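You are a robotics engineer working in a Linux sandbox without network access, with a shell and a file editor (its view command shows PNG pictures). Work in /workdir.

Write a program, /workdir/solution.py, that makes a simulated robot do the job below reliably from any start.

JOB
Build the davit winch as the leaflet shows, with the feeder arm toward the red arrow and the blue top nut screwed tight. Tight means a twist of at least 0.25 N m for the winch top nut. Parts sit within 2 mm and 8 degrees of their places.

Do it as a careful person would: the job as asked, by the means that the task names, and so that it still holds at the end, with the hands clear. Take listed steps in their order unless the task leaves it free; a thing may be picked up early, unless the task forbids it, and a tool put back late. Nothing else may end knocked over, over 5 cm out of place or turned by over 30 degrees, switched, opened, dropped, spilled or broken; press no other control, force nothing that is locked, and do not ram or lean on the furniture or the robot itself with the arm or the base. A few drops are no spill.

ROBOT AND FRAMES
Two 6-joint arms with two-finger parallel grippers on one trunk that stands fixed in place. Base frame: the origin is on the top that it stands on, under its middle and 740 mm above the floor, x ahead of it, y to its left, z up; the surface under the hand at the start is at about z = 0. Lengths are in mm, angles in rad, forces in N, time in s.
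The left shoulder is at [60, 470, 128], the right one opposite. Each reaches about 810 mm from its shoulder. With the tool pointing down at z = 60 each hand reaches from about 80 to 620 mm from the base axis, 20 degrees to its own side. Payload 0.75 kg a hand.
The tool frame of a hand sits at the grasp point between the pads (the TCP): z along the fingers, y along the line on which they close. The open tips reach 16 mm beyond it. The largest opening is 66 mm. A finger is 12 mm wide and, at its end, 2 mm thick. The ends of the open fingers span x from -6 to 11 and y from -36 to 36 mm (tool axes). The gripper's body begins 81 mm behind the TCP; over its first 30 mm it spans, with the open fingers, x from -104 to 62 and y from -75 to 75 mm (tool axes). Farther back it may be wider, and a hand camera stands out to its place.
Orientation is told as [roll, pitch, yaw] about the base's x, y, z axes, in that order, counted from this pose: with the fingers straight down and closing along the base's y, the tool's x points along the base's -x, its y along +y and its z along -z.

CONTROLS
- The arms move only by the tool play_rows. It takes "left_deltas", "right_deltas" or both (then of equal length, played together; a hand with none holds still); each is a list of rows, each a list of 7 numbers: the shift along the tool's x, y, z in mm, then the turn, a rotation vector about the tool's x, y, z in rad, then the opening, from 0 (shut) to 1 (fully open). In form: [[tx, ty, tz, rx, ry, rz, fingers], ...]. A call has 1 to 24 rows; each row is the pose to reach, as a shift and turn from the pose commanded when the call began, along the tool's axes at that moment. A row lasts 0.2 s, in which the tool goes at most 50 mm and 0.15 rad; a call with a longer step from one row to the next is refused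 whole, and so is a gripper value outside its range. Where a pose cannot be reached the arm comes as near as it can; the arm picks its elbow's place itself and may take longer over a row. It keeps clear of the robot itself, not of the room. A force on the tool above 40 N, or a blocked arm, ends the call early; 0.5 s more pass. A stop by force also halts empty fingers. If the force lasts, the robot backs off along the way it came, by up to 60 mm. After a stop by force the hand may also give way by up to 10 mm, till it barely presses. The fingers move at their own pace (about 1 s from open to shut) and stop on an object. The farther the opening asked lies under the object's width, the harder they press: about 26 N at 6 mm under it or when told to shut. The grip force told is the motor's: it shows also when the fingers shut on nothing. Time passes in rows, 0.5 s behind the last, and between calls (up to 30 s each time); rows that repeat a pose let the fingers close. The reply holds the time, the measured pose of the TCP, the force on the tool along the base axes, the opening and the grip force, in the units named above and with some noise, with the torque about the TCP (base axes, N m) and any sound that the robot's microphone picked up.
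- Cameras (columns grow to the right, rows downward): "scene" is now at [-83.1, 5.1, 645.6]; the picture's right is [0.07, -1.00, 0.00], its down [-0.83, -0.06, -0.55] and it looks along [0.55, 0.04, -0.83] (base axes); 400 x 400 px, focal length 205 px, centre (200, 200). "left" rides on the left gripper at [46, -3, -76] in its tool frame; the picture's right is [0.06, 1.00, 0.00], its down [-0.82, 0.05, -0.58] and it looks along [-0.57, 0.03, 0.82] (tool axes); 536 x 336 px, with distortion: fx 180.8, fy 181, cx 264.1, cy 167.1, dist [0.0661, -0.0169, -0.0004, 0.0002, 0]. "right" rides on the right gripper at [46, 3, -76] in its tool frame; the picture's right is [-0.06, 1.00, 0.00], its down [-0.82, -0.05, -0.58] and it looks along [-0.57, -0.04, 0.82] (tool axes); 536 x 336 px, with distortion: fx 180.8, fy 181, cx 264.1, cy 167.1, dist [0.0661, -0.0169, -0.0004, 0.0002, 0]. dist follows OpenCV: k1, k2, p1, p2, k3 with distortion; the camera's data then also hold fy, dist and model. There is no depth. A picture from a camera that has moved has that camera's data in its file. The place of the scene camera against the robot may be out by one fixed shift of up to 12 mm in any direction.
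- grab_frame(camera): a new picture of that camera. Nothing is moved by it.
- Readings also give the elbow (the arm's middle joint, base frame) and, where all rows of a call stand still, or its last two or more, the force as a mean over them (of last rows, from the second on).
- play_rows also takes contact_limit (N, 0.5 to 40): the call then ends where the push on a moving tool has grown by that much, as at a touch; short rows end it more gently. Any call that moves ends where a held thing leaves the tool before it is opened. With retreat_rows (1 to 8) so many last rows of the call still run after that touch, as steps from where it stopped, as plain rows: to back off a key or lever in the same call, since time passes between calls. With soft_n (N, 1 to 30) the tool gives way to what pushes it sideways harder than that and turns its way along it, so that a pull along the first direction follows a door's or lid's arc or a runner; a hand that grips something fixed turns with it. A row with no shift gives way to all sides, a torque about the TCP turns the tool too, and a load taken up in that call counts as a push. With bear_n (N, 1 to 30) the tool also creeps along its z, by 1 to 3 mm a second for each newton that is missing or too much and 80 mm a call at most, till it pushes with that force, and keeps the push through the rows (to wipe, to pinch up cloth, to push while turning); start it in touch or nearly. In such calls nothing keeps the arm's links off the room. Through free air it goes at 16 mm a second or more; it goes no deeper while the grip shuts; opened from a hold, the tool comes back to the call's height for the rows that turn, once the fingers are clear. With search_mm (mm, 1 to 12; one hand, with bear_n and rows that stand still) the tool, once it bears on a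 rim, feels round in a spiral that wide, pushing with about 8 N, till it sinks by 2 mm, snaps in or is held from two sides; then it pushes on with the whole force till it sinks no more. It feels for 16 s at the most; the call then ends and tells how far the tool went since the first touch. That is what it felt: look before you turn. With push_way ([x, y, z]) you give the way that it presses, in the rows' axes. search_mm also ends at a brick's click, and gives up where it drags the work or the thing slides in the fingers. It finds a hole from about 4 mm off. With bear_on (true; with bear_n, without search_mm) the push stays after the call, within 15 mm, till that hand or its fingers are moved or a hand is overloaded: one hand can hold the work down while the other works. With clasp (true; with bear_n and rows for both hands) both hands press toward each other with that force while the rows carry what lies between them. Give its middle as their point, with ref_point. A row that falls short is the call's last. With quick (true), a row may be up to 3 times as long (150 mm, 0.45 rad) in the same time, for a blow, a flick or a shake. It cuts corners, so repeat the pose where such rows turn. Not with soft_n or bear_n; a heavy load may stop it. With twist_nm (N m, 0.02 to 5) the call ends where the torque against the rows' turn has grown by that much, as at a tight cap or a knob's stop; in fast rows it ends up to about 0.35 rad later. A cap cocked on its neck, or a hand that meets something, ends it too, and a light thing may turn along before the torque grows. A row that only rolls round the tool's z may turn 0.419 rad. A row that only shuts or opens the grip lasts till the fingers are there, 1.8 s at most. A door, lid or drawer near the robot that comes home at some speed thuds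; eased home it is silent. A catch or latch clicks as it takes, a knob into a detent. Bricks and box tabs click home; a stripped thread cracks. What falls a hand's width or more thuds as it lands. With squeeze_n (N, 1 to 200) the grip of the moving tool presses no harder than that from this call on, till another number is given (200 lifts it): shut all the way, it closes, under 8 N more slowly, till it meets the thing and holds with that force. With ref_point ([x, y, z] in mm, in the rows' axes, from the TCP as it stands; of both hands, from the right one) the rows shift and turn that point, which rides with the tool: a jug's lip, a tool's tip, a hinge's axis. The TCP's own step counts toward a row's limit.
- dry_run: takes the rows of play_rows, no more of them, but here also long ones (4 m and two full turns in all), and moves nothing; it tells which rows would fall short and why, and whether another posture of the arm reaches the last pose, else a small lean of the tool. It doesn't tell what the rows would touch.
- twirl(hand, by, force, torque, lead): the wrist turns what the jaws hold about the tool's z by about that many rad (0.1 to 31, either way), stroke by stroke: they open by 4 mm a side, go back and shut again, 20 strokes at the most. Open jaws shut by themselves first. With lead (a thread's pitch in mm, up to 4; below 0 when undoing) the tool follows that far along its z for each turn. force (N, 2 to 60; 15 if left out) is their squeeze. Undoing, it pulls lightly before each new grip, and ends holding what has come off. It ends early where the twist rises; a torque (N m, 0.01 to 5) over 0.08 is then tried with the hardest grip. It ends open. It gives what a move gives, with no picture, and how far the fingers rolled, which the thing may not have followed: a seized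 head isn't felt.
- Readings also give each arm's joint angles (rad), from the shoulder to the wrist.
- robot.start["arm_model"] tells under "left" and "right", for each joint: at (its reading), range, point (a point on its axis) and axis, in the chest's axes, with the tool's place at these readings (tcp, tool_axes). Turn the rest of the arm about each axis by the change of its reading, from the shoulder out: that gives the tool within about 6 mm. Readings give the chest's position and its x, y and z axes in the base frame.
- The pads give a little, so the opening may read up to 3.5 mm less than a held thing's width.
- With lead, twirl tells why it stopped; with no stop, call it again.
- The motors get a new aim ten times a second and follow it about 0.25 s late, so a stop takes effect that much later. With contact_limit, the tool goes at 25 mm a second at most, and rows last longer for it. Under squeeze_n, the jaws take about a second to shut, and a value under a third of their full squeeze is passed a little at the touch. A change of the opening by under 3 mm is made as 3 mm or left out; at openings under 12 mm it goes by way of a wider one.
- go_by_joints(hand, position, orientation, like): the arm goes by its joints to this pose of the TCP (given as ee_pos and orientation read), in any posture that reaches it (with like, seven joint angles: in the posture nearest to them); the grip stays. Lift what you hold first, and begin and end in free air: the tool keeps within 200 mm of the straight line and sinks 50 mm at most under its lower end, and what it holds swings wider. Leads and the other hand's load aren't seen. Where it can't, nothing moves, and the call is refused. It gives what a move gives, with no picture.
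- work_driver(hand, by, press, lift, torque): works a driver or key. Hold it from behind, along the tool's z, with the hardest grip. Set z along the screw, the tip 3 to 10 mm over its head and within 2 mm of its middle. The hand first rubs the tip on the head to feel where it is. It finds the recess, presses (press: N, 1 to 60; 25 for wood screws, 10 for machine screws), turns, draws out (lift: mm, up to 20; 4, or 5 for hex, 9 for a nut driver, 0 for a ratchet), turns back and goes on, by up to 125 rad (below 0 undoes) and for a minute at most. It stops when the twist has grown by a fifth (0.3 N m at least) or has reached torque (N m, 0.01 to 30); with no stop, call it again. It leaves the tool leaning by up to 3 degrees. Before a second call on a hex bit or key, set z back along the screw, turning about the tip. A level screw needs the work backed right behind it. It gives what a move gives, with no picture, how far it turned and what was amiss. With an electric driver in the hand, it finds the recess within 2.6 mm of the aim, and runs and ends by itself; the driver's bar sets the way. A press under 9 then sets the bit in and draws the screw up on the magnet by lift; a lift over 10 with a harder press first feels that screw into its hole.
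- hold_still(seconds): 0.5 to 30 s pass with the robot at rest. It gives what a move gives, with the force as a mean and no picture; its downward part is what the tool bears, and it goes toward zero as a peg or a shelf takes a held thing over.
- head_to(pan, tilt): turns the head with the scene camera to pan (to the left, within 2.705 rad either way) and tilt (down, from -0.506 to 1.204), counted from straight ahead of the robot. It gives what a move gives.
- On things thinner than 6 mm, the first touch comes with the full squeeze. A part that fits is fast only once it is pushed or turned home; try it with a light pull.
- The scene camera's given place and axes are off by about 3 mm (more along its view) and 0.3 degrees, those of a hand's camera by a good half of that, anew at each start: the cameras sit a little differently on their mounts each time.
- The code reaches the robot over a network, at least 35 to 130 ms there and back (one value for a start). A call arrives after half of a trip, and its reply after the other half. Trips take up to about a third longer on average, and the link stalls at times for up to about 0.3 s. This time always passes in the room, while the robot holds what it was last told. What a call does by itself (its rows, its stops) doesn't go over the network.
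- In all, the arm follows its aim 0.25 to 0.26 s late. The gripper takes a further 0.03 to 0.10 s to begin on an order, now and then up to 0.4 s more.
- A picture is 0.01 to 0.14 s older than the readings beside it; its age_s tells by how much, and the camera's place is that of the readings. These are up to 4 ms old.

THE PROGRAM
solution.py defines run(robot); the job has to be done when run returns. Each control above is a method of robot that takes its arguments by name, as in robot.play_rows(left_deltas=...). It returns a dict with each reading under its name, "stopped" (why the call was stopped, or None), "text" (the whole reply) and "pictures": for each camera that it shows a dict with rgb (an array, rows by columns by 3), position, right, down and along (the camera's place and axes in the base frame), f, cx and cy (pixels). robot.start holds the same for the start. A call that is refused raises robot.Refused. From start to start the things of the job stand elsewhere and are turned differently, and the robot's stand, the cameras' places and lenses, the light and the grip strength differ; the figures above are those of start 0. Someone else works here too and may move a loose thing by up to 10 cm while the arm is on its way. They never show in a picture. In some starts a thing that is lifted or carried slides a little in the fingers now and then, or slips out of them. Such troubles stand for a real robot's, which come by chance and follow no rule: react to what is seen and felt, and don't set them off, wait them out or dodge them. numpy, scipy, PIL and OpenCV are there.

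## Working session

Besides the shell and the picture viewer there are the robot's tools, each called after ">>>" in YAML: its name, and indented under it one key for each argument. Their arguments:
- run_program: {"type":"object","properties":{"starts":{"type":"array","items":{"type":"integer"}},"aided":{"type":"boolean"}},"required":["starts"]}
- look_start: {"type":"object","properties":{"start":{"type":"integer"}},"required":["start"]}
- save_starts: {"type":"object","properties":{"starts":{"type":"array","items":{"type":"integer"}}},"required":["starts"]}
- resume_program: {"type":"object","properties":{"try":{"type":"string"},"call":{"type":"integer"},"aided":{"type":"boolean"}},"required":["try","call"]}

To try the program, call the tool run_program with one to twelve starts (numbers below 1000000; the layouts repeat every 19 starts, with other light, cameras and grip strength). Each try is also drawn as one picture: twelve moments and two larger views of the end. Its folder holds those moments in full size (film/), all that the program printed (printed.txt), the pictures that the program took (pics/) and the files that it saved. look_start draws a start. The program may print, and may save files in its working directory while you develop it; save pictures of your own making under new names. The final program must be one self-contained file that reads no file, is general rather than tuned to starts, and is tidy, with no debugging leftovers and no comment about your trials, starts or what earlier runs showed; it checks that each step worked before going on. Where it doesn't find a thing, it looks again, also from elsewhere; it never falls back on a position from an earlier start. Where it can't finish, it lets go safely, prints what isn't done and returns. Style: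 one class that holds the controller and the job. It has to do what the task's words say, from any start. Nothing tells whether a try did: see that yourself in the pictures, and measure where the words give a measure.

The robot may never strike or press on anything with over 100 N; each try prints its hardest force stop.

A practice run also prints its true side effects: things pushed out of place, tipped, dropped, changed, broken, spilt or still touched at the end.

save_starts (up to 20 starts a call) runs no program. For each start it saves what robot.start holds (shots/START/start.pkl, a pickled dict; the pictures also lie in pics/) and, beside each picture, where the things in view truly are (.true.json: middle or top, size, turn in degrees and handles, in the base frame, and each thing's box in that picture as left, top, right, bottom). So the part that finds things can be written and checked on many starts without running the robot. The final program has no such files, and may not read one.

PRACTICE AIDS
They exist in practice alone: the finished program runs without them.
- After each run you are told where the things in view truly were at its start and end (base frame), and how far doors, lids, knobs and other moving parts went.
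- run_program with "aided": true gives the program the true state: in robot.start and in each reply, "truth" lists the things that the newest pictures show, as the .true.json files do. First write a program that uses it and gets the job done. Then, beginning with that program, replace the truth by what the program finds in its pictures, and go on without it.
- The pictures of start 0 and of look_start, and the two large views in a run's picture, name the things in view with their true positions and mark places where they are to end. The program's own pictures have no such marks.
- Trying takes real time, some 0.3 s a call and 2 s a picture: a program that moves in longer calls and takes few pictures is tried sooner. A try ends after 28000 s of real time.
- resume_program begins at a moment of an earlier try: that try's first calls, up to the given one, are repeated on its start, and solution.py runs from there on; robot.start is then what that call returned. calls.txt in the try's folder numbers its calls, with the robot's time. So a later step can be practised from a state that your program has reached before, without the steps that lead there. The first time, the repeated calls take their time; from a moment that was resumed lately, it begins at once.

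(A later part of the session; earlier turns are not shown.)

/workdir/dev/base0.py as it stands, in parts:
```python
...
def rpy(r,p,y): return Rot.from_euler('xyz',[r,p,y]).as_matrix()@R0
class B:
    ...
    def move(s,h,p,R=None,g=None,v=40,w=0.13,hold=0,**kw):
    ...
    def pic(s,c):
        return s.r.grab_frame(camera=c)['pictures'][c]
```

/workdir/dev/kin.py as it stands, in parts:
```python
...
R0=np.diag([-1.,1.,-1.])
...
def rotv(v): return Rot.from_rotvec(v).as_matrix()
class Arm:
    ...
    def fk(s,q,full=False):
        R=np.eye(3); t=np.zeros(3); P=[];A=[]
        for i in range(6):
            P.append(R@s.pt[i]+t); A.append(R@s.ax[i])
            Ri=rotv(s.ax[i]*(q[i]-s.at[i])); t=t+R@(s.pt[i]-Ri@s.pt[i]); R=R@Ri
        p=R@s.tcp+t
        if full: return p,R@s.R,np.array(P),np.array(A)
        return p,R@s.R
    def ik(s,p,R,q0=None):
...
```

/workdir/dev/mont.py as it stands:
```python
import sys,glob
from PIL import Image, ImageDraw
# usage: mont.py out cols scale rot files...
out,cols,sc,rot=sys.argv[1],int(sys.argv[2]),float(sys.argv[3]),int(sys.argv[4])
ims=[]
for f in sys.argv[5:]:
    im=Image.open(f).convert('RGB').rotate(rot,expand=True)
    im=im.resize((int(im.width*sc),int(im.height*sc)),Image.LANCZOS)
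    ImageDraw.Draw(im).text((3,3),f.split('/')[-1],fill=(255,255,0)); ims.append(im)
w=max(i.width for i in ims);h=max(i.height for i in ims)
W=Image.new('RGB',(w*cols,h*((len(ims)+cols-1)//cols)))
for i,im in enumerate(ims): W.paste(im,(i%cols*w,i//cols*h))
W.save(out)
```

View /tmp/m.png

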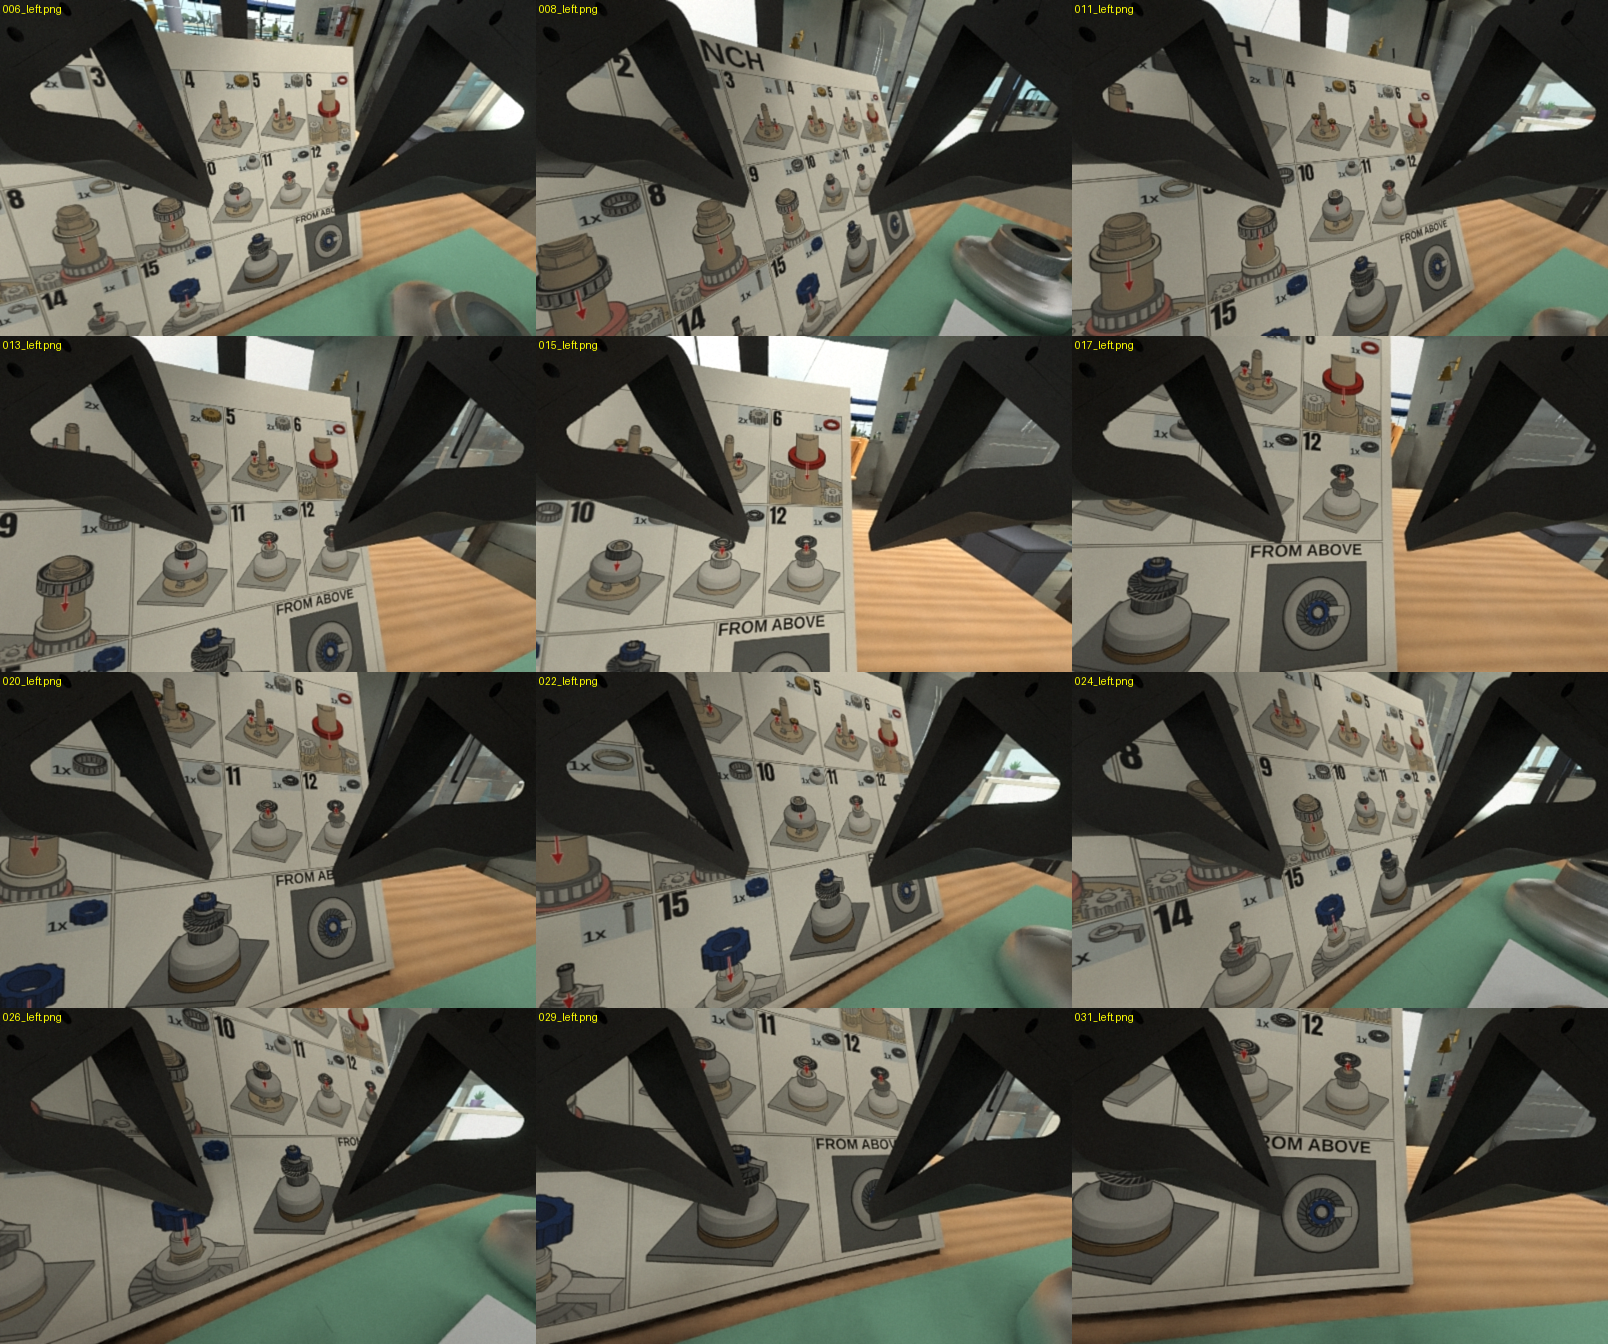

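```bash
cd /workdir && cat dev/base0.py > solution.py; cat >> solution.py <<'EOF'
def run(robot):
    b=B(robot)
    b.move('left',[450,450,280],rpy(0,0,0))
    b.move('right',[250,-100,230],rpy(0,0,1.4))
    u=np.array([np.cos(np.radians(46)),np.sin(np.radians(46)),0]); n=np.array([u[1],-u[0],0])
    c=np.array([160,233,0.])
    def look(a,dist,z,down,yaw):
        R=Rot.from_euler('z',np.radians(yaw)).as_matrix()@rpy(0,-np.radians(55-down),0)
        cam=c+u*a+n*dist+[0,0,z]
        p=cam-R@np.array([46,3,-76.])
        rep=b.move('right',p,R,hold=2)
        print(np.round(p),rep['right_ee_pos'],rep['right_orientation'],rep['right_joint angles'],rep['text'][:80] if 'short' in rep['text'] else '')
        b.pic('right')
    for a,y in ((-120,130),(-165,136)):
        look(a,140,270,20,y)
    for a,y in ((-165,136),(-105,136),(-50,136)):
        look(a,135,225,15,y)
    for a,y in ((-105,136),(-165,136)):
        look(a,155,165,25,y)
    b.move('right',[200,-80,200],rpy(0,0,1.2))
    for p,y in (([209,-251,60],0.8),([209,-251,60],-0.8),([167,-209,50],0.8),([251,-209,50],0.8),([297,-163,50],0.8),([339,-120,75],0.8),([233,-28,70],0.8),([177,-85,60],0.8),([124,-138,60],0.8)):
        b.move('right',p,rpy(0,0,y),hold=2); b.pic('right')
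EOF
```

```text
(no output)
```

>>> run_program:
  starts: [9]
  aided: true

```text
start 9: the program ran to its end; ended at 40 s after 35 calls; force stops 0; side effects: none; picture: runs/005_start9/film.png
truly, at the start (base frame, mm): gear axle middle [339.0, -120.0, 25.0], turned 45.0 degrees; large winch gear middle [297.0, -163.0, 14.0], turned 45.0 degrees; small winch gear middle [251.0, -209.0, 14.0], turned 45.0 degrees; gear axle middle [297.0, -78.0, 25.0], turned 45.0 degrees; large winch gear middle [255.0, -120.0, 14.0], turned 45.0 degrees; thrust ring middle [233.0, -28.0, 13.0], turned 45.0 degrees; roller bearing middle [177.0, -85.0, 17.0], turned 45.0 degrees; bearing spacer middle [124.0, -138.0, 14.0], turned 45.0 degrees; roller bearing middle [124.0, -32.0, 17.0], turned 45.0 degrees; winch drum middle [453.0, 240.0, 49.0], turned 45.0 degrees; black tailing jaw middle [544.0, 106.0, 16.0], turned 45.0 degrees; grey tailing jaw middle [619.0, 180.0, 16.0], turned 45.0 degrees; line feeder arm middle [590.0, 300.0, 30.0], turned 45.0 degrees; winch spindle middle [182.0, 30.0, 58.0], turned 45.0 degrees; winch top nut middle [679.0, 240.0, 16.0], turned 45.0 degrees; winch leaflet middle [160.0, 233.0, 133.0], turned 46.0 degrees
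truly, at the end (base frame, mm): gear axle middle [339.0, -120.0, 25.0], turned 45.0 degrees; large winch gear middle [297.0, -163.0, 14.0], turned 45.0 degrees; winch pawl middle [209.0, -251.0, 19.0], turned 45.0 degrees; gear axle middle [297.0, -78.0, 25.0], turned 45.0 degrees; large winch gear middle [255.0, -120.0, 14.0], turned 45.0 degrees; winch pawl middle [167.0, -208.0, 19.0], turned 45.0 degrees; thrust ring middle [233.0, -28.0, 13.0], turned 45.0 degrees; roller bearing middle [177.0, -85.0, 17.0], turned 45.0 degrees; bearing spacer middle [124.0, -138.0, 14.0], turned 45.0 degrees; roller bearing middle [124.0, -32.0, 17.0], turned 45.0 degrees; winch drum middle [453.0, 240.0, 49.0], turned 45.0 degrees; black tailing jaw middle [544.0, 106.0, 16.0], turned 45.0 degrees; grey tailing jaw middle [619.0, 180.0, 16.0], turned 45.0 degrees; line feeder arm middle [590.0, 300.0, 30.0], turned 45.0 degrees; winch spindle middle [182.0, 30.0, 58.0], turned 45.0 degrees; winch top nut middle [679.0, 240.0, 16.0], turned 45.0 degrees
[127. 114. 234.] [128.9, 112.1, 233.4] [0.0, -0.595, 2.262] [1.295, 0.613, 0.0, 0.757, 0.483, 1.422, -0.955] 
[ 90.  76. 234.] [91.1, 77.9, 223.8] [0.014, -0.586, 2.361] [1.339, 0.457, 0.0, 1.049, 0.513, 1.347, -1.07] 
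[ 84.  81. 196.] [83.2, 81.9, 188.3] [0.014, -0.677, 2.369] [1.33, 0.442, 0.0, 1.23, 0.632, 1.178, -1.204] 
[126. 124. 196.] [125.6, 122.5, 195.2] [0.0, -0.688, 2.372] [1.271, 0.649, 0.0, 0.86, 0.623, 1.332, -1.161] 
[164. 164. 196.] [151.5, 151.3, 195.9] [-0.002, -0.69, 2.372] [1.241, 0.967, 0.0, 0.262, 0.613, 1.574, -1.023] t: 13.8
left_ee_pos: [449.8, 449.8, 279.1]
left_orientation: [-0.011, 0.005, -0.
[145. 106. 122.] [133.4, 93.8, 109.8] [0.019, -0.508, 2.361] [1.288, 0.625, 0.0, 1.122, 0.487, 1.199, -1.213] 
[103.  63. 122.] [92.1, 52.7, 112.3] [0.012, -0.503, 2.367] [1.349, 0.438, 0.0, 1.428, 0.496, 1.061, -1.218]
```

```bash
cd /workdir; R=$(ls -d runs/* | tail -1); python3 dev/mont.py /tmp/m.png 2 1.5 180 $(ls $R/pics/*right.png | tail -16 | head -7); python3 dev/mont.py /tmp/m2.png 3 1 0 $(ls $R/pics/*right.png | tail -9)
```

```text
(no output)
```

View /tmp/m.png

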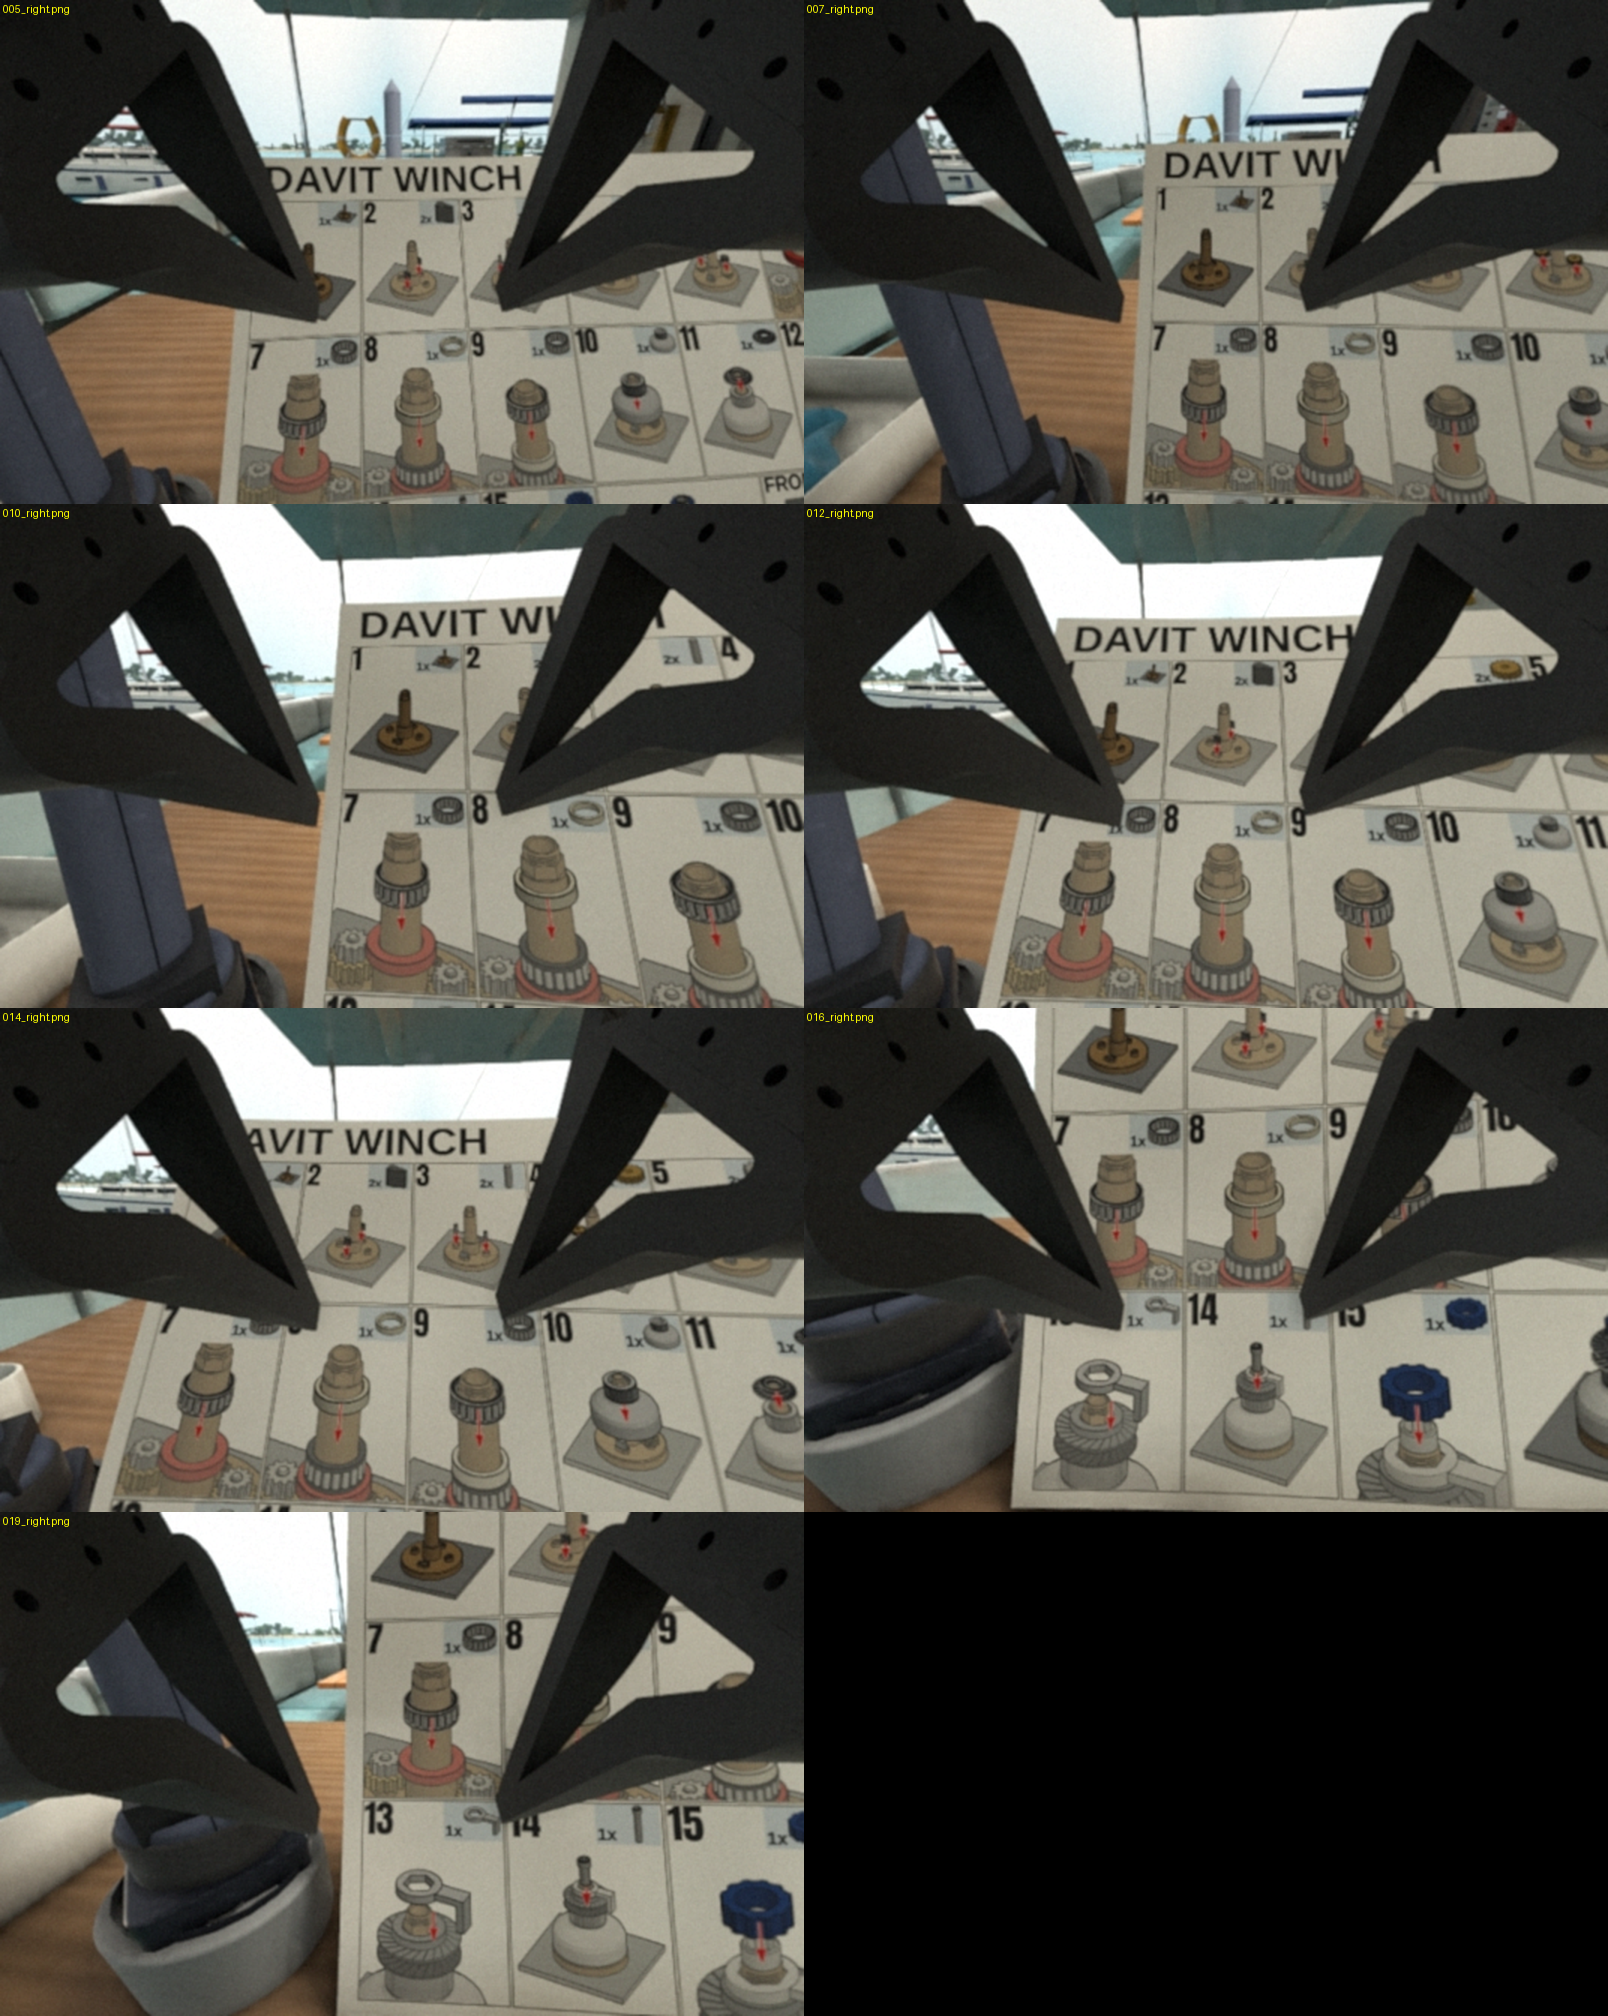

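View /tmp/m2.png

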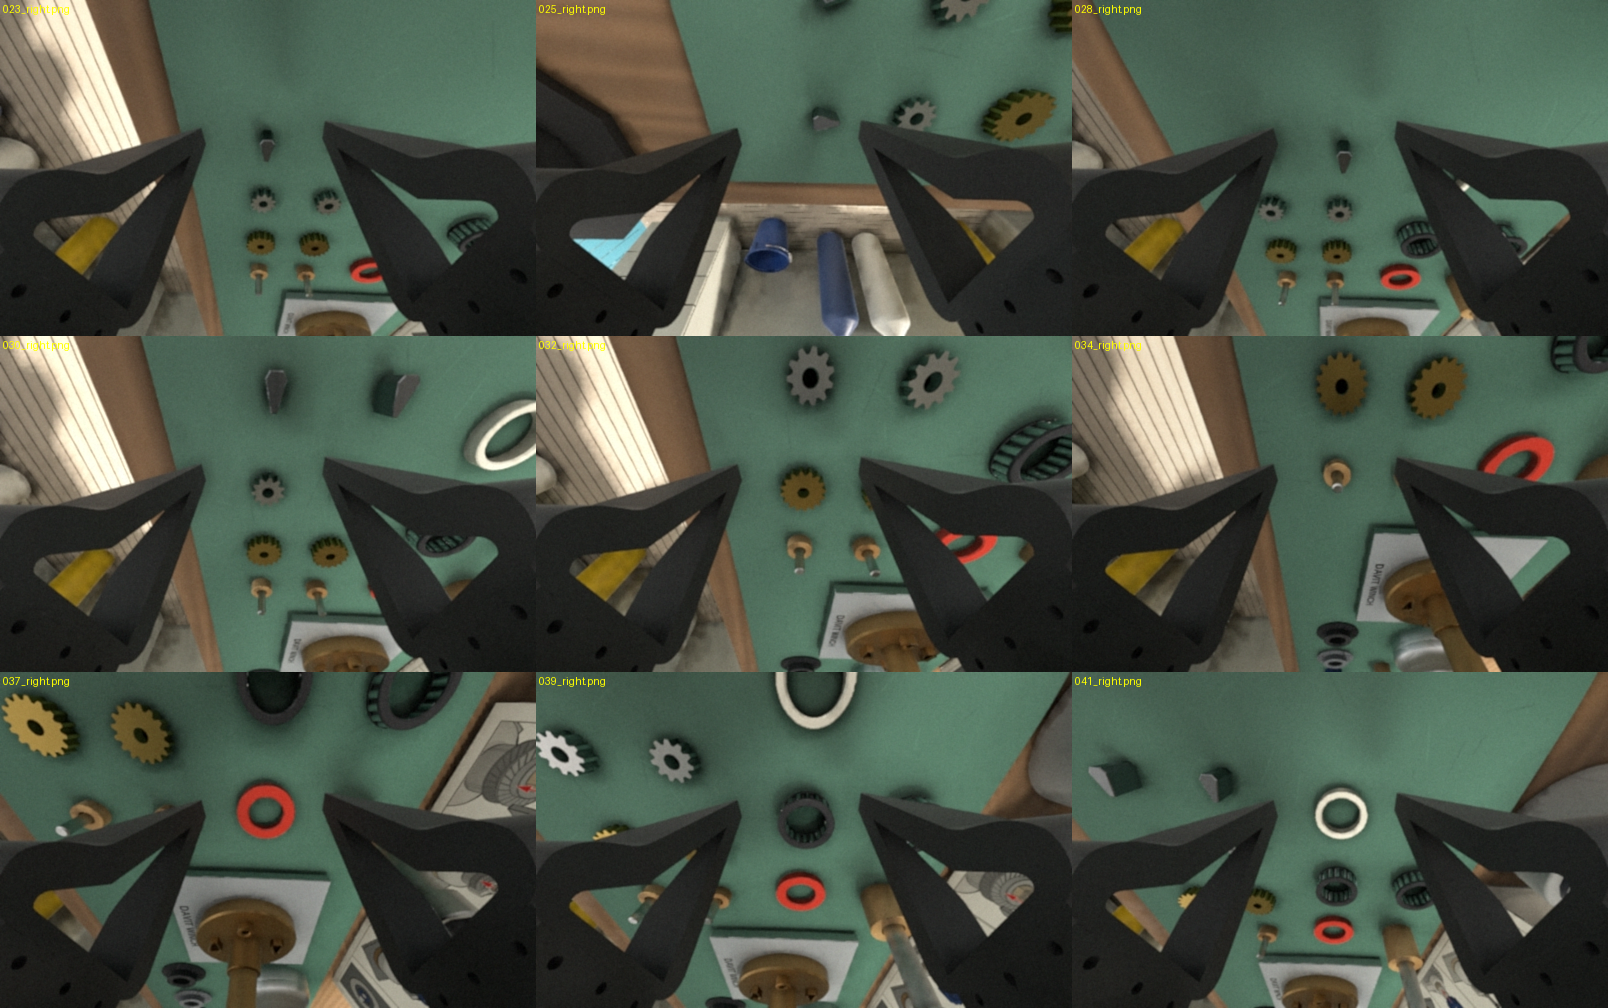

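```bash
cd /workdir && cat dev/base0.py > solution.py; cat >> solution.py <<'EOF'
def run(robot):
    b=B(robot)
    b.move('right',[330,-350,230],rpy(0,0,0.3))
    T={}
    def look(p,y,pitch=0):
        b.move('left',p,Rot.from_euler('z',np.radians(y)).as_matrix()@rpy(0,np.radians(pitch),0),hold=2)
        rep=robot.grab_frame(camera='left')
        if 'short' in b.last['text']: print('short',p)
        for t in rep['truth']: T[t['name']]=t
    look([320,140,230],-45)
    look([357,74,200],-45)
    look([357,74,185],45)
    look([400,117,200],-135)
    look([400,117,110],-135)
    look([400,117,70],-135)
    look([400,117,200],-135)
    look([314,117,200],-45)
    look([314,117,70],-45)
    look([314,117,200],-45)
    look([314,31,200],45)
    look([314,31,80],45)
    look([314,31,200],45)
    look([182,30,150],-45)
    look([400,160,200],-30)
    look([453,240,130],-30)
    look([544,106,130],-30)
    look([544,106,45],-30)
    look([619,180,45],-30)
    look([590,300,75],-30)
    look([590,300,75],45)
    look([655,245,60],-20,-15)
    for t in T.values(): print(t)
EOF
```

```text
(no output)
```

>>> run_program:
  starts: [4]
  aided: true

```text
start 4: the program ran to its end; ended at 56 s after 46 calls; force stops 1, the hardest at 40 N; side effects: winch leaflet is still touched; picture: runs/006_start4/film.png
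truly, at the start (base frame, mm): gear axle middle [339.0, -120.0, 25.0], turned 45.0 degrees; large winch gear middle [297.0, -163.0, 14.0], turned 45.0 degrees; small winch gear middle [251.0, -209.0, 14.0], turned 45.0 degrees; gear axle middle [297.0, -78.0, 25.0], turned 45.0 degrees; large winch gear middle [255.0, -120.0, 14.0], turned 45.0 degrees; small winch gear middle [209.0, -166.0, 14.0], turned 45.0 degrees; thrust ring middle [233.0, -28.0, 13.0], turned 45.0 degrees; roller bearing middle [177.0, -85.0, 17.0], turned 45.0 degrees; bearing spacer middle [124.0, -138.0, 14.0], turned 45.0 degrees; roller bearing middle [124.0, -32.0, 17.0], turned 45.0 degrees; winch drum middle [453.0, 240.0, 49.0], turned 45.0 degrees; black tailing jaw middle [544.0, 106.0, 16.0], turned 45.0 degrees; grey tailing jaw middle [619.0, 180.0, 16.0], turned 45.0 degrees; line feeder arm middle [590.0, 300.0, 30.0], turned 45.0 degrees; winch spindle middle [182.0, 30.0, 58.0], turned 45.0 degrees; winch top nut middle [679.0, 240.0, 16.0], turned 45.0 degrees
truly, at the end (base frame, mm): gear axle middle [339.0, -120.0, 25.0], turned 45.0 degrees; large winch gear middle [297.0, -163.0, 14.0], turned 45.0 degrees; small winch gear middle [251.0, -209.0, 14.0], turned 45.0 degrees; winch pawl middle [209.0, -251.0, 19.0], turned 45.0 degrees; gear axle middle [297.0, -78.0, 25.0], turned 45.0 degrees; large winch gear middle [255.0, -120.0, 14.0], turned 45.0 degrees; small winch gear middle [209.0, -166.0, 14.0], turned 45.0 degrees; thrust ring middle [233.0, -28.0, 13.0], turned 45.0 degrees; roller bearing middle [177.0, -85.0, 17.0], turned 45.0 degrees; bearing spacer middle [124.0, -138.0, 14.0], turned 45.0 degrees; roller bearing middle [124.0, -32.0, 17.0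], turned 45.0 degrees; winch drum middle [453.0, 240.0, 49.0], turned 45.0 degrees; black tailing jaw middle [545.0, 106.0, 16.0], turned 45.0 degrees; grey tailing jaw middle [619.0, 180.0, 16.0], turned 45.0 degrees; line feeder arm middle [590.0, 300.0, 30.0], turned 45.0 degrees; winch spindle middle [182.0, 30.0, 58.0], turned 45.0 degrees
STOP stopped in row 5 (left hand): the arm was blocked (upper arm on something outside); the commanded pose is now the measured one
short [544, 106, 130]
STOP stopped in row 3 (left hand): the arm was blocked (upper arm on something outside); the commanded pose is now the measured one
short [544, 106, 45]
STOP stopped in row 3 (left hand): the arm was blocked (upper arm on something outside); the commanded pose is now the measured one
short [619, 180, 45]
STOP stopped in row 4 (left hand): the force on the tool passed its limit at 40 N (the readings are from after the stop); the commanded pose is now the measured one
{'name': 'gear axle', 'centre': [297.0, -78.0, 25.0], 'size': [8.0, 8.0, 31.0], 'yaw': 45.0, 'tilt': 0, 'foot_top_z': [9.0, 40.0]}
{'name': 'large winch gear', 'centre': [255.0, -120.0, 14.0], 'size': [32.0, 32.0, 10.0], 'yaw': 45.0, 'tilt': 0, 'foot_top_z': [9.0, 19.0]}
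{'name': 'small winch gear', 'centre': [209.0, -166.0, 14.0], 'size': [23.0, 23.0, 10.0], 'yaw': 45.0, 'tilt': 0, 'foot_top_z': [9.0, 19.0]}
{'name': 'thrust ring', 'centre': [233.0, -28.0, 13.0], 'size': [47.0, 47.0, 8.0], 'yaw': 45.0, 'tilt': 0, 'foot_top_z': [9.0, 17.0]}
{'name': 'roller bearing', 'centre': [124.0, -32.0, 17.0], 'size': [39.0, 39.0, 16.0], 'yaw': 45.0, 'tilt': 0, 'foot_top_z': [9.0, 25.0]}
{'name': 'bearing spacer', 'centre': [124.0, -138.0, 14.0], 'size': [38.0, 38.0, 9.0], 'yaw': 45.0, 'tilt': 0, 'foot_top_z': [9.0, 18.0]}
{'name': 'winch drum', 'centre': [453.0, 240.0, 49.0], 'size': [118.0, 118.0, 79.0], 'yaw': 45.0, 'tilt': 0, 'foot_top_z': [9.0, 88.0]}
{'name': 'black tailing jaw', 'centre': [545.0, 106.0, 16.0], 'size': [74.0, 74.0, 14.0], 'yaw': 45.0, 'tilt': 0, 'foot_top_z': [9.0, 23.0]}
{'name': 'grey tailing jaw', 'centre': [619.0, 180.0, 16.0], 'size': [74.0, 74.0, 14.0], 'yaw': 45.0, 'tilt': 0, 'foot_top_z': [9.0, 23.0]}
{'name': 'line feeder arm', 'centre': [590.0, 300.0, 30.0], 'size': [66.0, 44.0, 32.0], 'yaw': 45.0, 'tilt': 0, 'foot_top_z': [14.0, 46.0]}
{'name': 'winch spindle', 'centre': [182.0, 30.0, 58.0], 'size': [22.0, 22.0, 97.0], 'yaw': 45.0, 'tilt': 0, 'foot_top_z': [9.0, 106.0]}
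{'name': 'winch top nut', 'centre': [679.0, 240.0, 16.0], 'size': [40.0, 40.0, 14.0], 'yaw': 45.0, 'tilt': 0, 'foot_top_z': [9.0, 23.0]}
{'name': 'winch pawl', 'centre': [167.0, -208.0, 19.0], 'size': [17.0, 10.0, 19.0], 'yaw': 45.0, 'tilt': 0, 'foot_top_z': [9.0, 28.0]}
```

```bash
cd /workdir; R=runs/006_start4; ls $R/pics/*left.png | xargs -n1 basename | tr '\n' ' '; python3 - <<'EOF'
from PIL import Image, ImageDraw
import glob
fs=sorted(glob.glob('/workdir/runs/006_start4/pics/*left.png'))[1:]
sel=[fs[i] for i in (1,2,4,5,8,11,13,15,17,18,19,20)]
W=Image.new('RGB',(4*400,3*500))
for i,f in enumerate(sel):
    im=Image.open(f).crop((164,20,364,270)).resize((400,500),Image.LANCZOS)
    ImageDraw.Draw(im).text((3,3),f.split('/')[-1],fill=(255,255,0))
    W.paste(im,(i%4*400,i//4*500))
W.save('/tmp/m.png')
EOF
```

```text
000_left.png 003_left.png 006_left.png 008_left.png 012_left.png 015_left.png 017_left.png 019_left.png 022_left.png 024_left.png 026_left.png 029_left.png 031_left.png 033_left.png 036_left.png 038_left.png 040_left.png 043_left.png 045_left.png 047_left.png 049_left.png 052_left.png 054_left.png 
```

View /tmp/m.png

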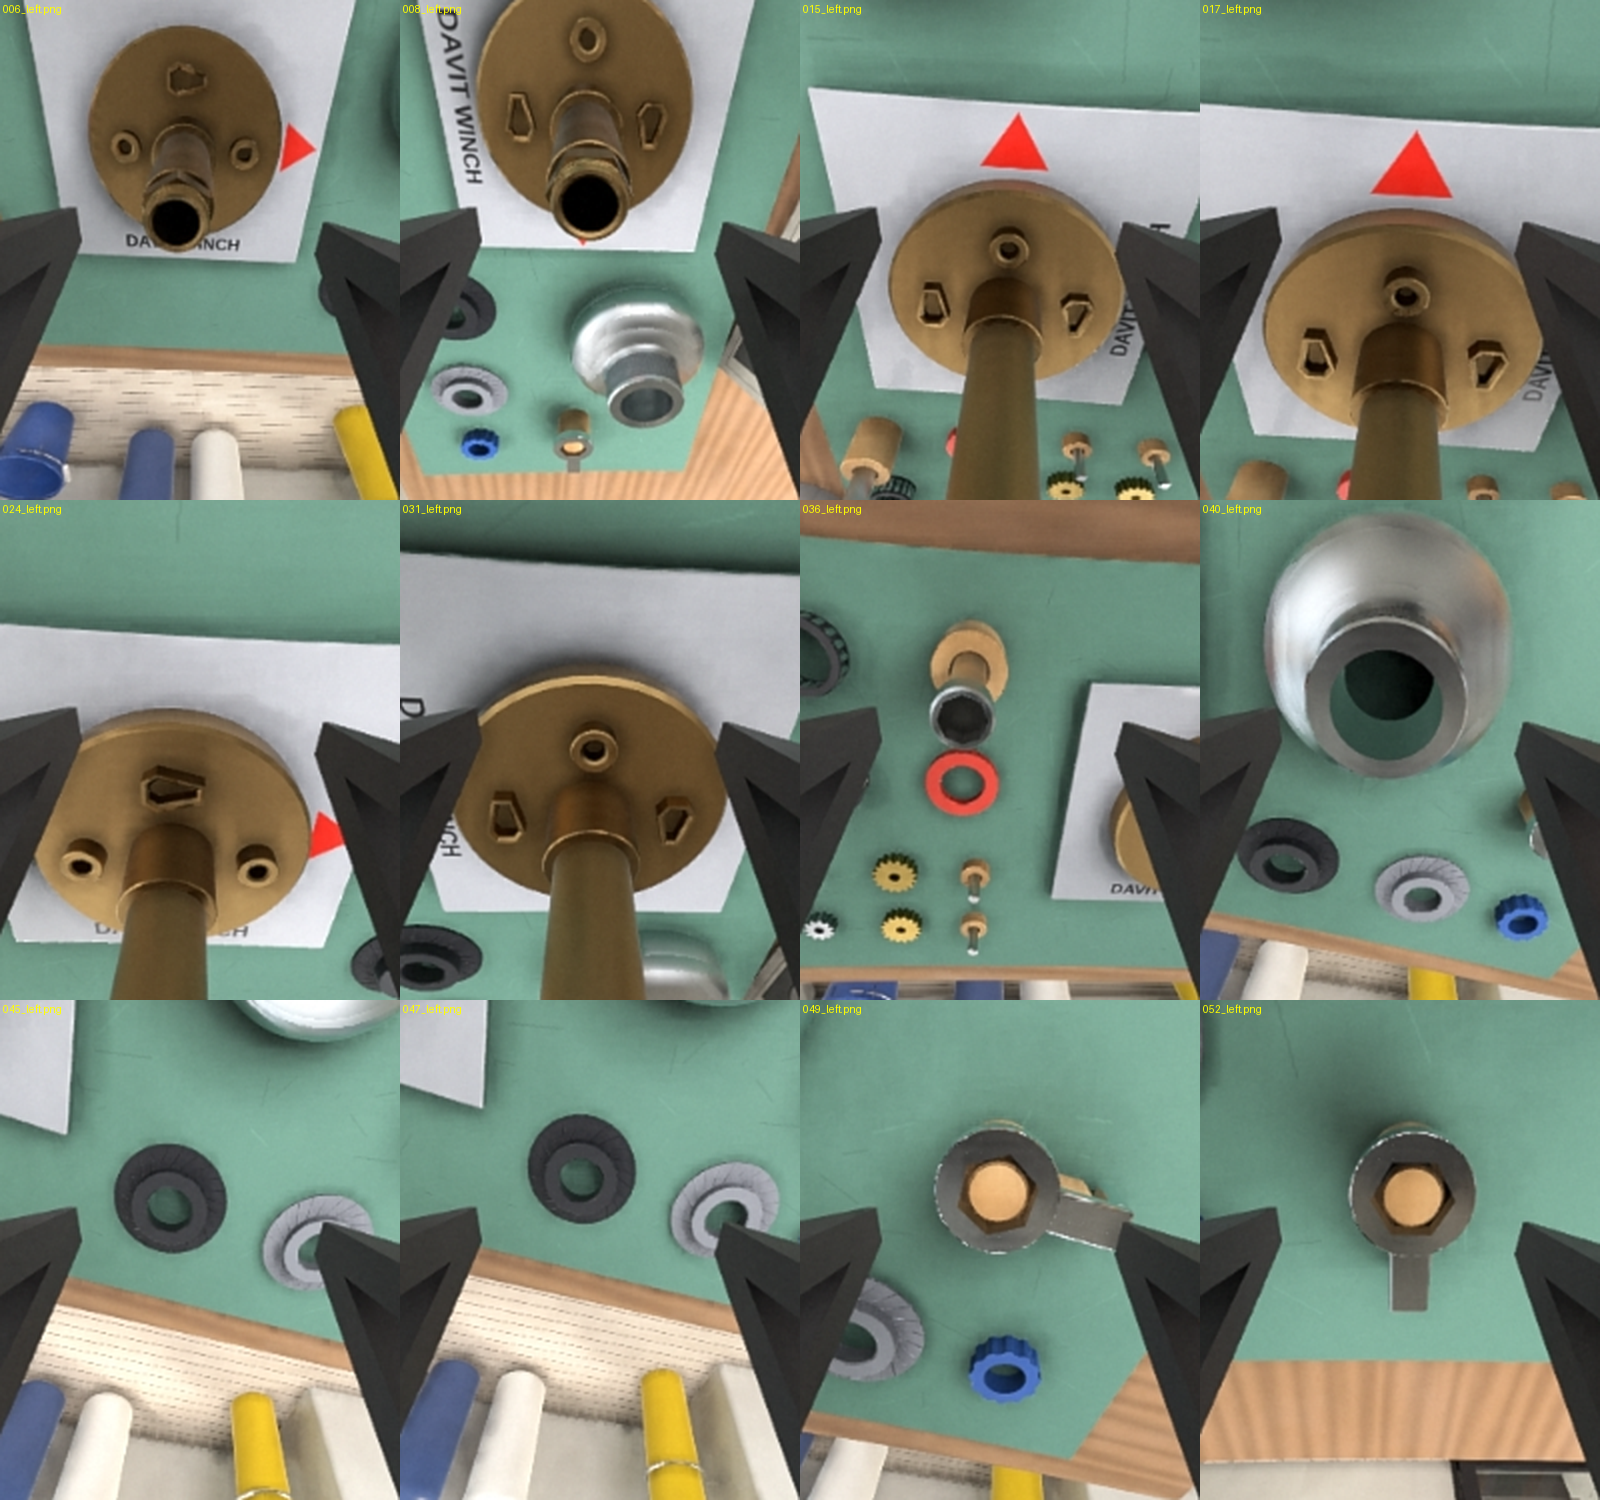

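```bash
cd /workdir && cat > dev/base1.py <<'EOF'
import sys; sys.path.insert(0,'/workdir/dev')
import numpy as np, cv2, math, os, pickle
from kin import *
def Rz(a): return rotv([0,0,a])
def ori(yaw,tilt): return Rz(np.radians(yaw))@rpy(0,-np.radians(tilt),0)
IDX=[0,1,3,4,5,6]
class B:
    def __init__(s,robot):
        s.r=robot; s.last=robot.start
        s.cmd={h:s.pose(h) for h in('left','right')}
        s.g={h:min(1,s.last[h+'_finger_gap']/66) for h in('left','right')}
        s.log=[]; s.arm={h:Arm(robot.start['arm_model'][h]) for h in('left','right')}
        s.tag=''
    def pose(s,h):
        return np.array(s.last[h+'_ee_pos'],float), rpy(*s.last[h+'_orientation'])
    def q(s,h): return np.array(s.last[h+'_joint angles'])[IDX]
    def keep(s,rep):
        s.last=rep; return rep
    def note(s,**kw):
        s.log.append(dict(rep=s.last,cmd=dict(s.cmd),tag=s.tag,**kw))
    def sync(s,h,p,R):
        e=Rot.from_matrix(R@R0).as_euler('xyz')
        s.keep(s.r.go_by_joints(hand=h,position=list(map(float,p)),orientation=list(map(float,e))))
        s.cmd[h]=(np.array(p,float),R); s.note()
    def rows(s,h,poses,g=None,**kw):
        p0,Rc=s.cmd[h]
        if g is None:g=s.g[h]
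        rows=[list(map(float,[*(Rc.T@(p-p0)),*Rot.from_matrix(Rc.T@R).as_rotvec(),g])) for p,R in poses]
        rep=s.keep(s.r.play_rows(**{h+'_deltas':rows},**kw))
        s.cmd[h]=poses[-1]; s.g[h]=g
        if rep['stopped']:
            print('STOP',rep['stopped']); s.cmd[h]=s.pose(h)
        if 'short' in rep['text']: print('SHORT',rep['text'].split('\n')[-1])
        s.note(); return rep
    def move(s,h,p,R=None,g=None,v=40,w=0.13,hold=0,**kw):
        p0,Rc=s.cmd[h]
        if R is None:R=Rc
        p=np.array(p,float); rv=Rot.from_matrix(Rc.T@R).as_rotvec()
        n=max(1,int(math.ceil(max(np.linalg.norm(p-p0)/v,np.linalg.norm(rv)/w))))
        poses=[(p0+(p-p0)*k/n,Rc@rotv(rv*k/n)) for k in list(range(1,n+1))+[n]*hold]
        for i in range(0,len(poses),24):
            rep=s.rows(h,poses[i:i+24],g,**kw)
            if rep['stopped']: break
        return rep
    def pic(s,c):
        s.keep(s.r.grab_frame(camera=c)); s.note(pic=c); return s.last['pictures'][c]
    def save(s):
        pickle.dump(dict(start=s.r.start,log=s.log),open('log.pkl','wb'))
EOF
cat dev/base1.py > solution.py; cat >> solution.py <<'EOF'
def run(robot):
    b=B(robot)
    try: job(b)
    finally: b.save()
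def job(b):
    h='left'; A=b.arm[h]
    b.move('right',[330,-350,230],rpy(0,0,0.3))
    b.sync(h,[340,130,230],ori(-45,0))
    print(b.last['text'])
    C=np.array([357,74,0.])
    b.tag='fingers'
    b.move(h,[420,200,130],ori(-90,0),hold=2)
    for g in (0.75,0.5,0.25,0.0,1.0):
        b.move(h,b.cmd[h][0],g=g,hold=3); b.pic(h)
    b.tag='views'
    for yaw,tilt in ((-45,0),(-45,25),(-90,20),(-135,0),(-135,25),(-170,15),(-90,0),(0,15),(45,0),(45,20)):
        d=np.array([np.cos(np.radians(yaw)),np.sin(np.radians(yaw)),0])
        R=ori(yaw,tilt)
        b.move(h,b.cmd[h][0]*[1,1,0]+[0,0,205]); b.move(h,C-d*50+[0,0,205],R,hold=1); b.pic(h)
        b.move(h,C-d*60+[0,0,140],R,hold=1); b.pic(h)
        b.move(h,C-d*62+[0,0,85],R,hold=1); b.pic(h)
    b.move(h,b.cmd[h][0]*[1,1,0]+[0,0,205])
    d=np.array([.707,-.707,0]); R=ori(-45,20)
    b.move(h,C-d*60+[0,0,205],R); b.move(h,C-d*70+[0,0,100],R,hold=2)
    q0,e=A.ik(*b.cmd[h],b.q(h))
    for j in range(6):
        b.tag='joint%d'%j
        st=[.003,.003,.004,.01,.008,.012][j]
        for k in list(range(0,7))+list(range(5,-7,-1))+list(range(-5,1)):
            q=q0.copy(); q[j]+=k*st
            b.rows(h,[A.fk(q)]); b.log[-1]['qc']=q
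            if k in(6,-6) : b.pic(h)
EOF
```

```text
(no output)
```

>>> run_program:
  starts: [4]

```text
start 4: the program ran to its end; ended at 208 s after 248 calls; force stops 0; side effects: none; picture: runs/007_start4/film.png
truly, at the start (base frame, mm): gear axle middle [339.0, -120.0, 25.0], turned 45.0 degrees; large winch gear middle [297.0, -163.0, 14.0], turned 45.0 degrees; small winch gear middle [251.0, -209.0, 14.0], turned 45.0 degrees; gear axle middle [297.0, -78.0, 25.0], turned 45.0 degrees; large winch gear middle [255.0, -120.0, 14.0], turned 45.0 degrees; small winch gear middle [209.0, -166.0, 14.0], turned 45.0 degrees; thrust ring middle [233.0, -28.0, 13.0], turned 45.0 degrees; roller bearing middle [177.0, -85.0, 17.0], turned 45.0 degrees; bearing spacer middle [124.0, -138.0, 14.0], turned 45.0 degrees; roller bearing middle [124.0, -32.0, 17.0], turned 45.0 degrees; winch drum middle [453.0, 240.0, 49.0], turned 45.0 degrees; black tailing jaw middle [544.0, 106.0, 16.0], turned 45.0 degrees; grey tailing jaw middle [619.0, 180.0, 16.0], turned 45.0 degrees; line feeder arm middle [590.0, 300.0, 30.0], turned 45.0 degrees; winch spindle middle [182.0, 30.0, 58.0], turned 45.0 degrees; winch top nut middle [679.0, 240.0, 16.0], turned 45.0 degrees
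truly, at the end (base frame, mm): gear axle middle [339.0, -120.0, 25.0], turned 45.0 degrees; large winch gear middle [297.0, -163.0, 14.0], turned 45.0 degrees; small winch gear middle [251.0, -209.0, 14.0], turned 45.0 degrees; winch pawl middle [209.0, -251.0, 19.0], turned 45.0 degrees; gear axle middle [297.0, -78.0, 25.0], turned 45.0 degrees; large winch gear middle [255.0, -120.0, 14.0], turned 45.0 degrees; small winch gear middle [209.0, -166.0, 14.0], turned 45.0 degrees; thrust ring middle [233.0, -28.0, 13.0], turned 45.0 degrees; roller bearing middle [177.0, -85.0, 17.0], turned 45.0 degrees; bearing spacer middle [124.0, -138.0, 14.0], turned 45.0 degrees; roller bearing middle [124.0, -32.0, 17.0], turned 45.0 degrees; winch drum middle [453.0, 240.0, 49.0], turned 45.0 degrees; black tailing jaw middle [545.0, 106.0, 16.0], turned 45.0 degrees; grey tailing jaw middle [619.0, 180.0, 16.0], turned 45.0 degrees; line feeder arm middle [590.0, 300.0, 30.0], turned 45.0 degrees; winch spindle middle [182.0, 30.0, 58.0], turned 45.0 degrees
t: 3.0
left_ee_pos: [338.8, 131.4, 223.7]
left_orientation: [0.003, 0.014, -0.782]
left_force: [-8.0, 8.4, -4.1]
left_ft_torque: [-0.08, -0.17, 0.02]
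left_finger_gap: 65.9
left_grasp_force: 0.2
left_joint angles: [0.883, 0.288, 0.0, 1.199, -0.002, 1.669, 0.099]
left_elbow: [150.1, 359.9, 399.0]
right_ee_pos: [333.1, -348.6, 230.6]
right_orientation: [0.005, 0.007, 0.3]
right_force: [8.1, 3.3, 4.2]
right_ft_torque: [-0.19, 0.17, -0.01]
right_finger_gap: 65.9
right_grasp_force: 0.0
right_joint angles: [0.414, -0.195, 0.0, 1.778, 0.007, 1.566, 0.113]
right_elbow: [60.0, -469.8, 434.1]
chest position: [0.1, 0.0, 128.0]
chest axes: [[1.0, 0.0, 0.0], [0.0, 1.0, 0.0], [0.0, 0.0, 1.0]]
head pan, tilt: [-0.003, 0.963]
STOP stopped in row 6 (left hand): the arm was blocked (upper arm on something outside); the commanded pose is now the measured one
SHORT stopped in row 6 (left hand): the arm was blocked (upper arm on something outside); the commanded pose is now the measured one
STOP stopped in row 3 (left hand): the arm was blocked (upper arm on something outside); the commanded pose is now the measured one
SHORT stopped in row 3 (left hand): the arm was blocked (upper arm on something outside); the commanded pose is now the measured one
```

```bash
cd /workdir; ls runs/ runs/007*
```

```text
runs/:
002_start1
003_start9
004_start9
005_start9
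006_start4
007_start4

runs/007_start4:
calls.txt
film
film.png
log.pkl
pics
printed.txt
solution.py
```

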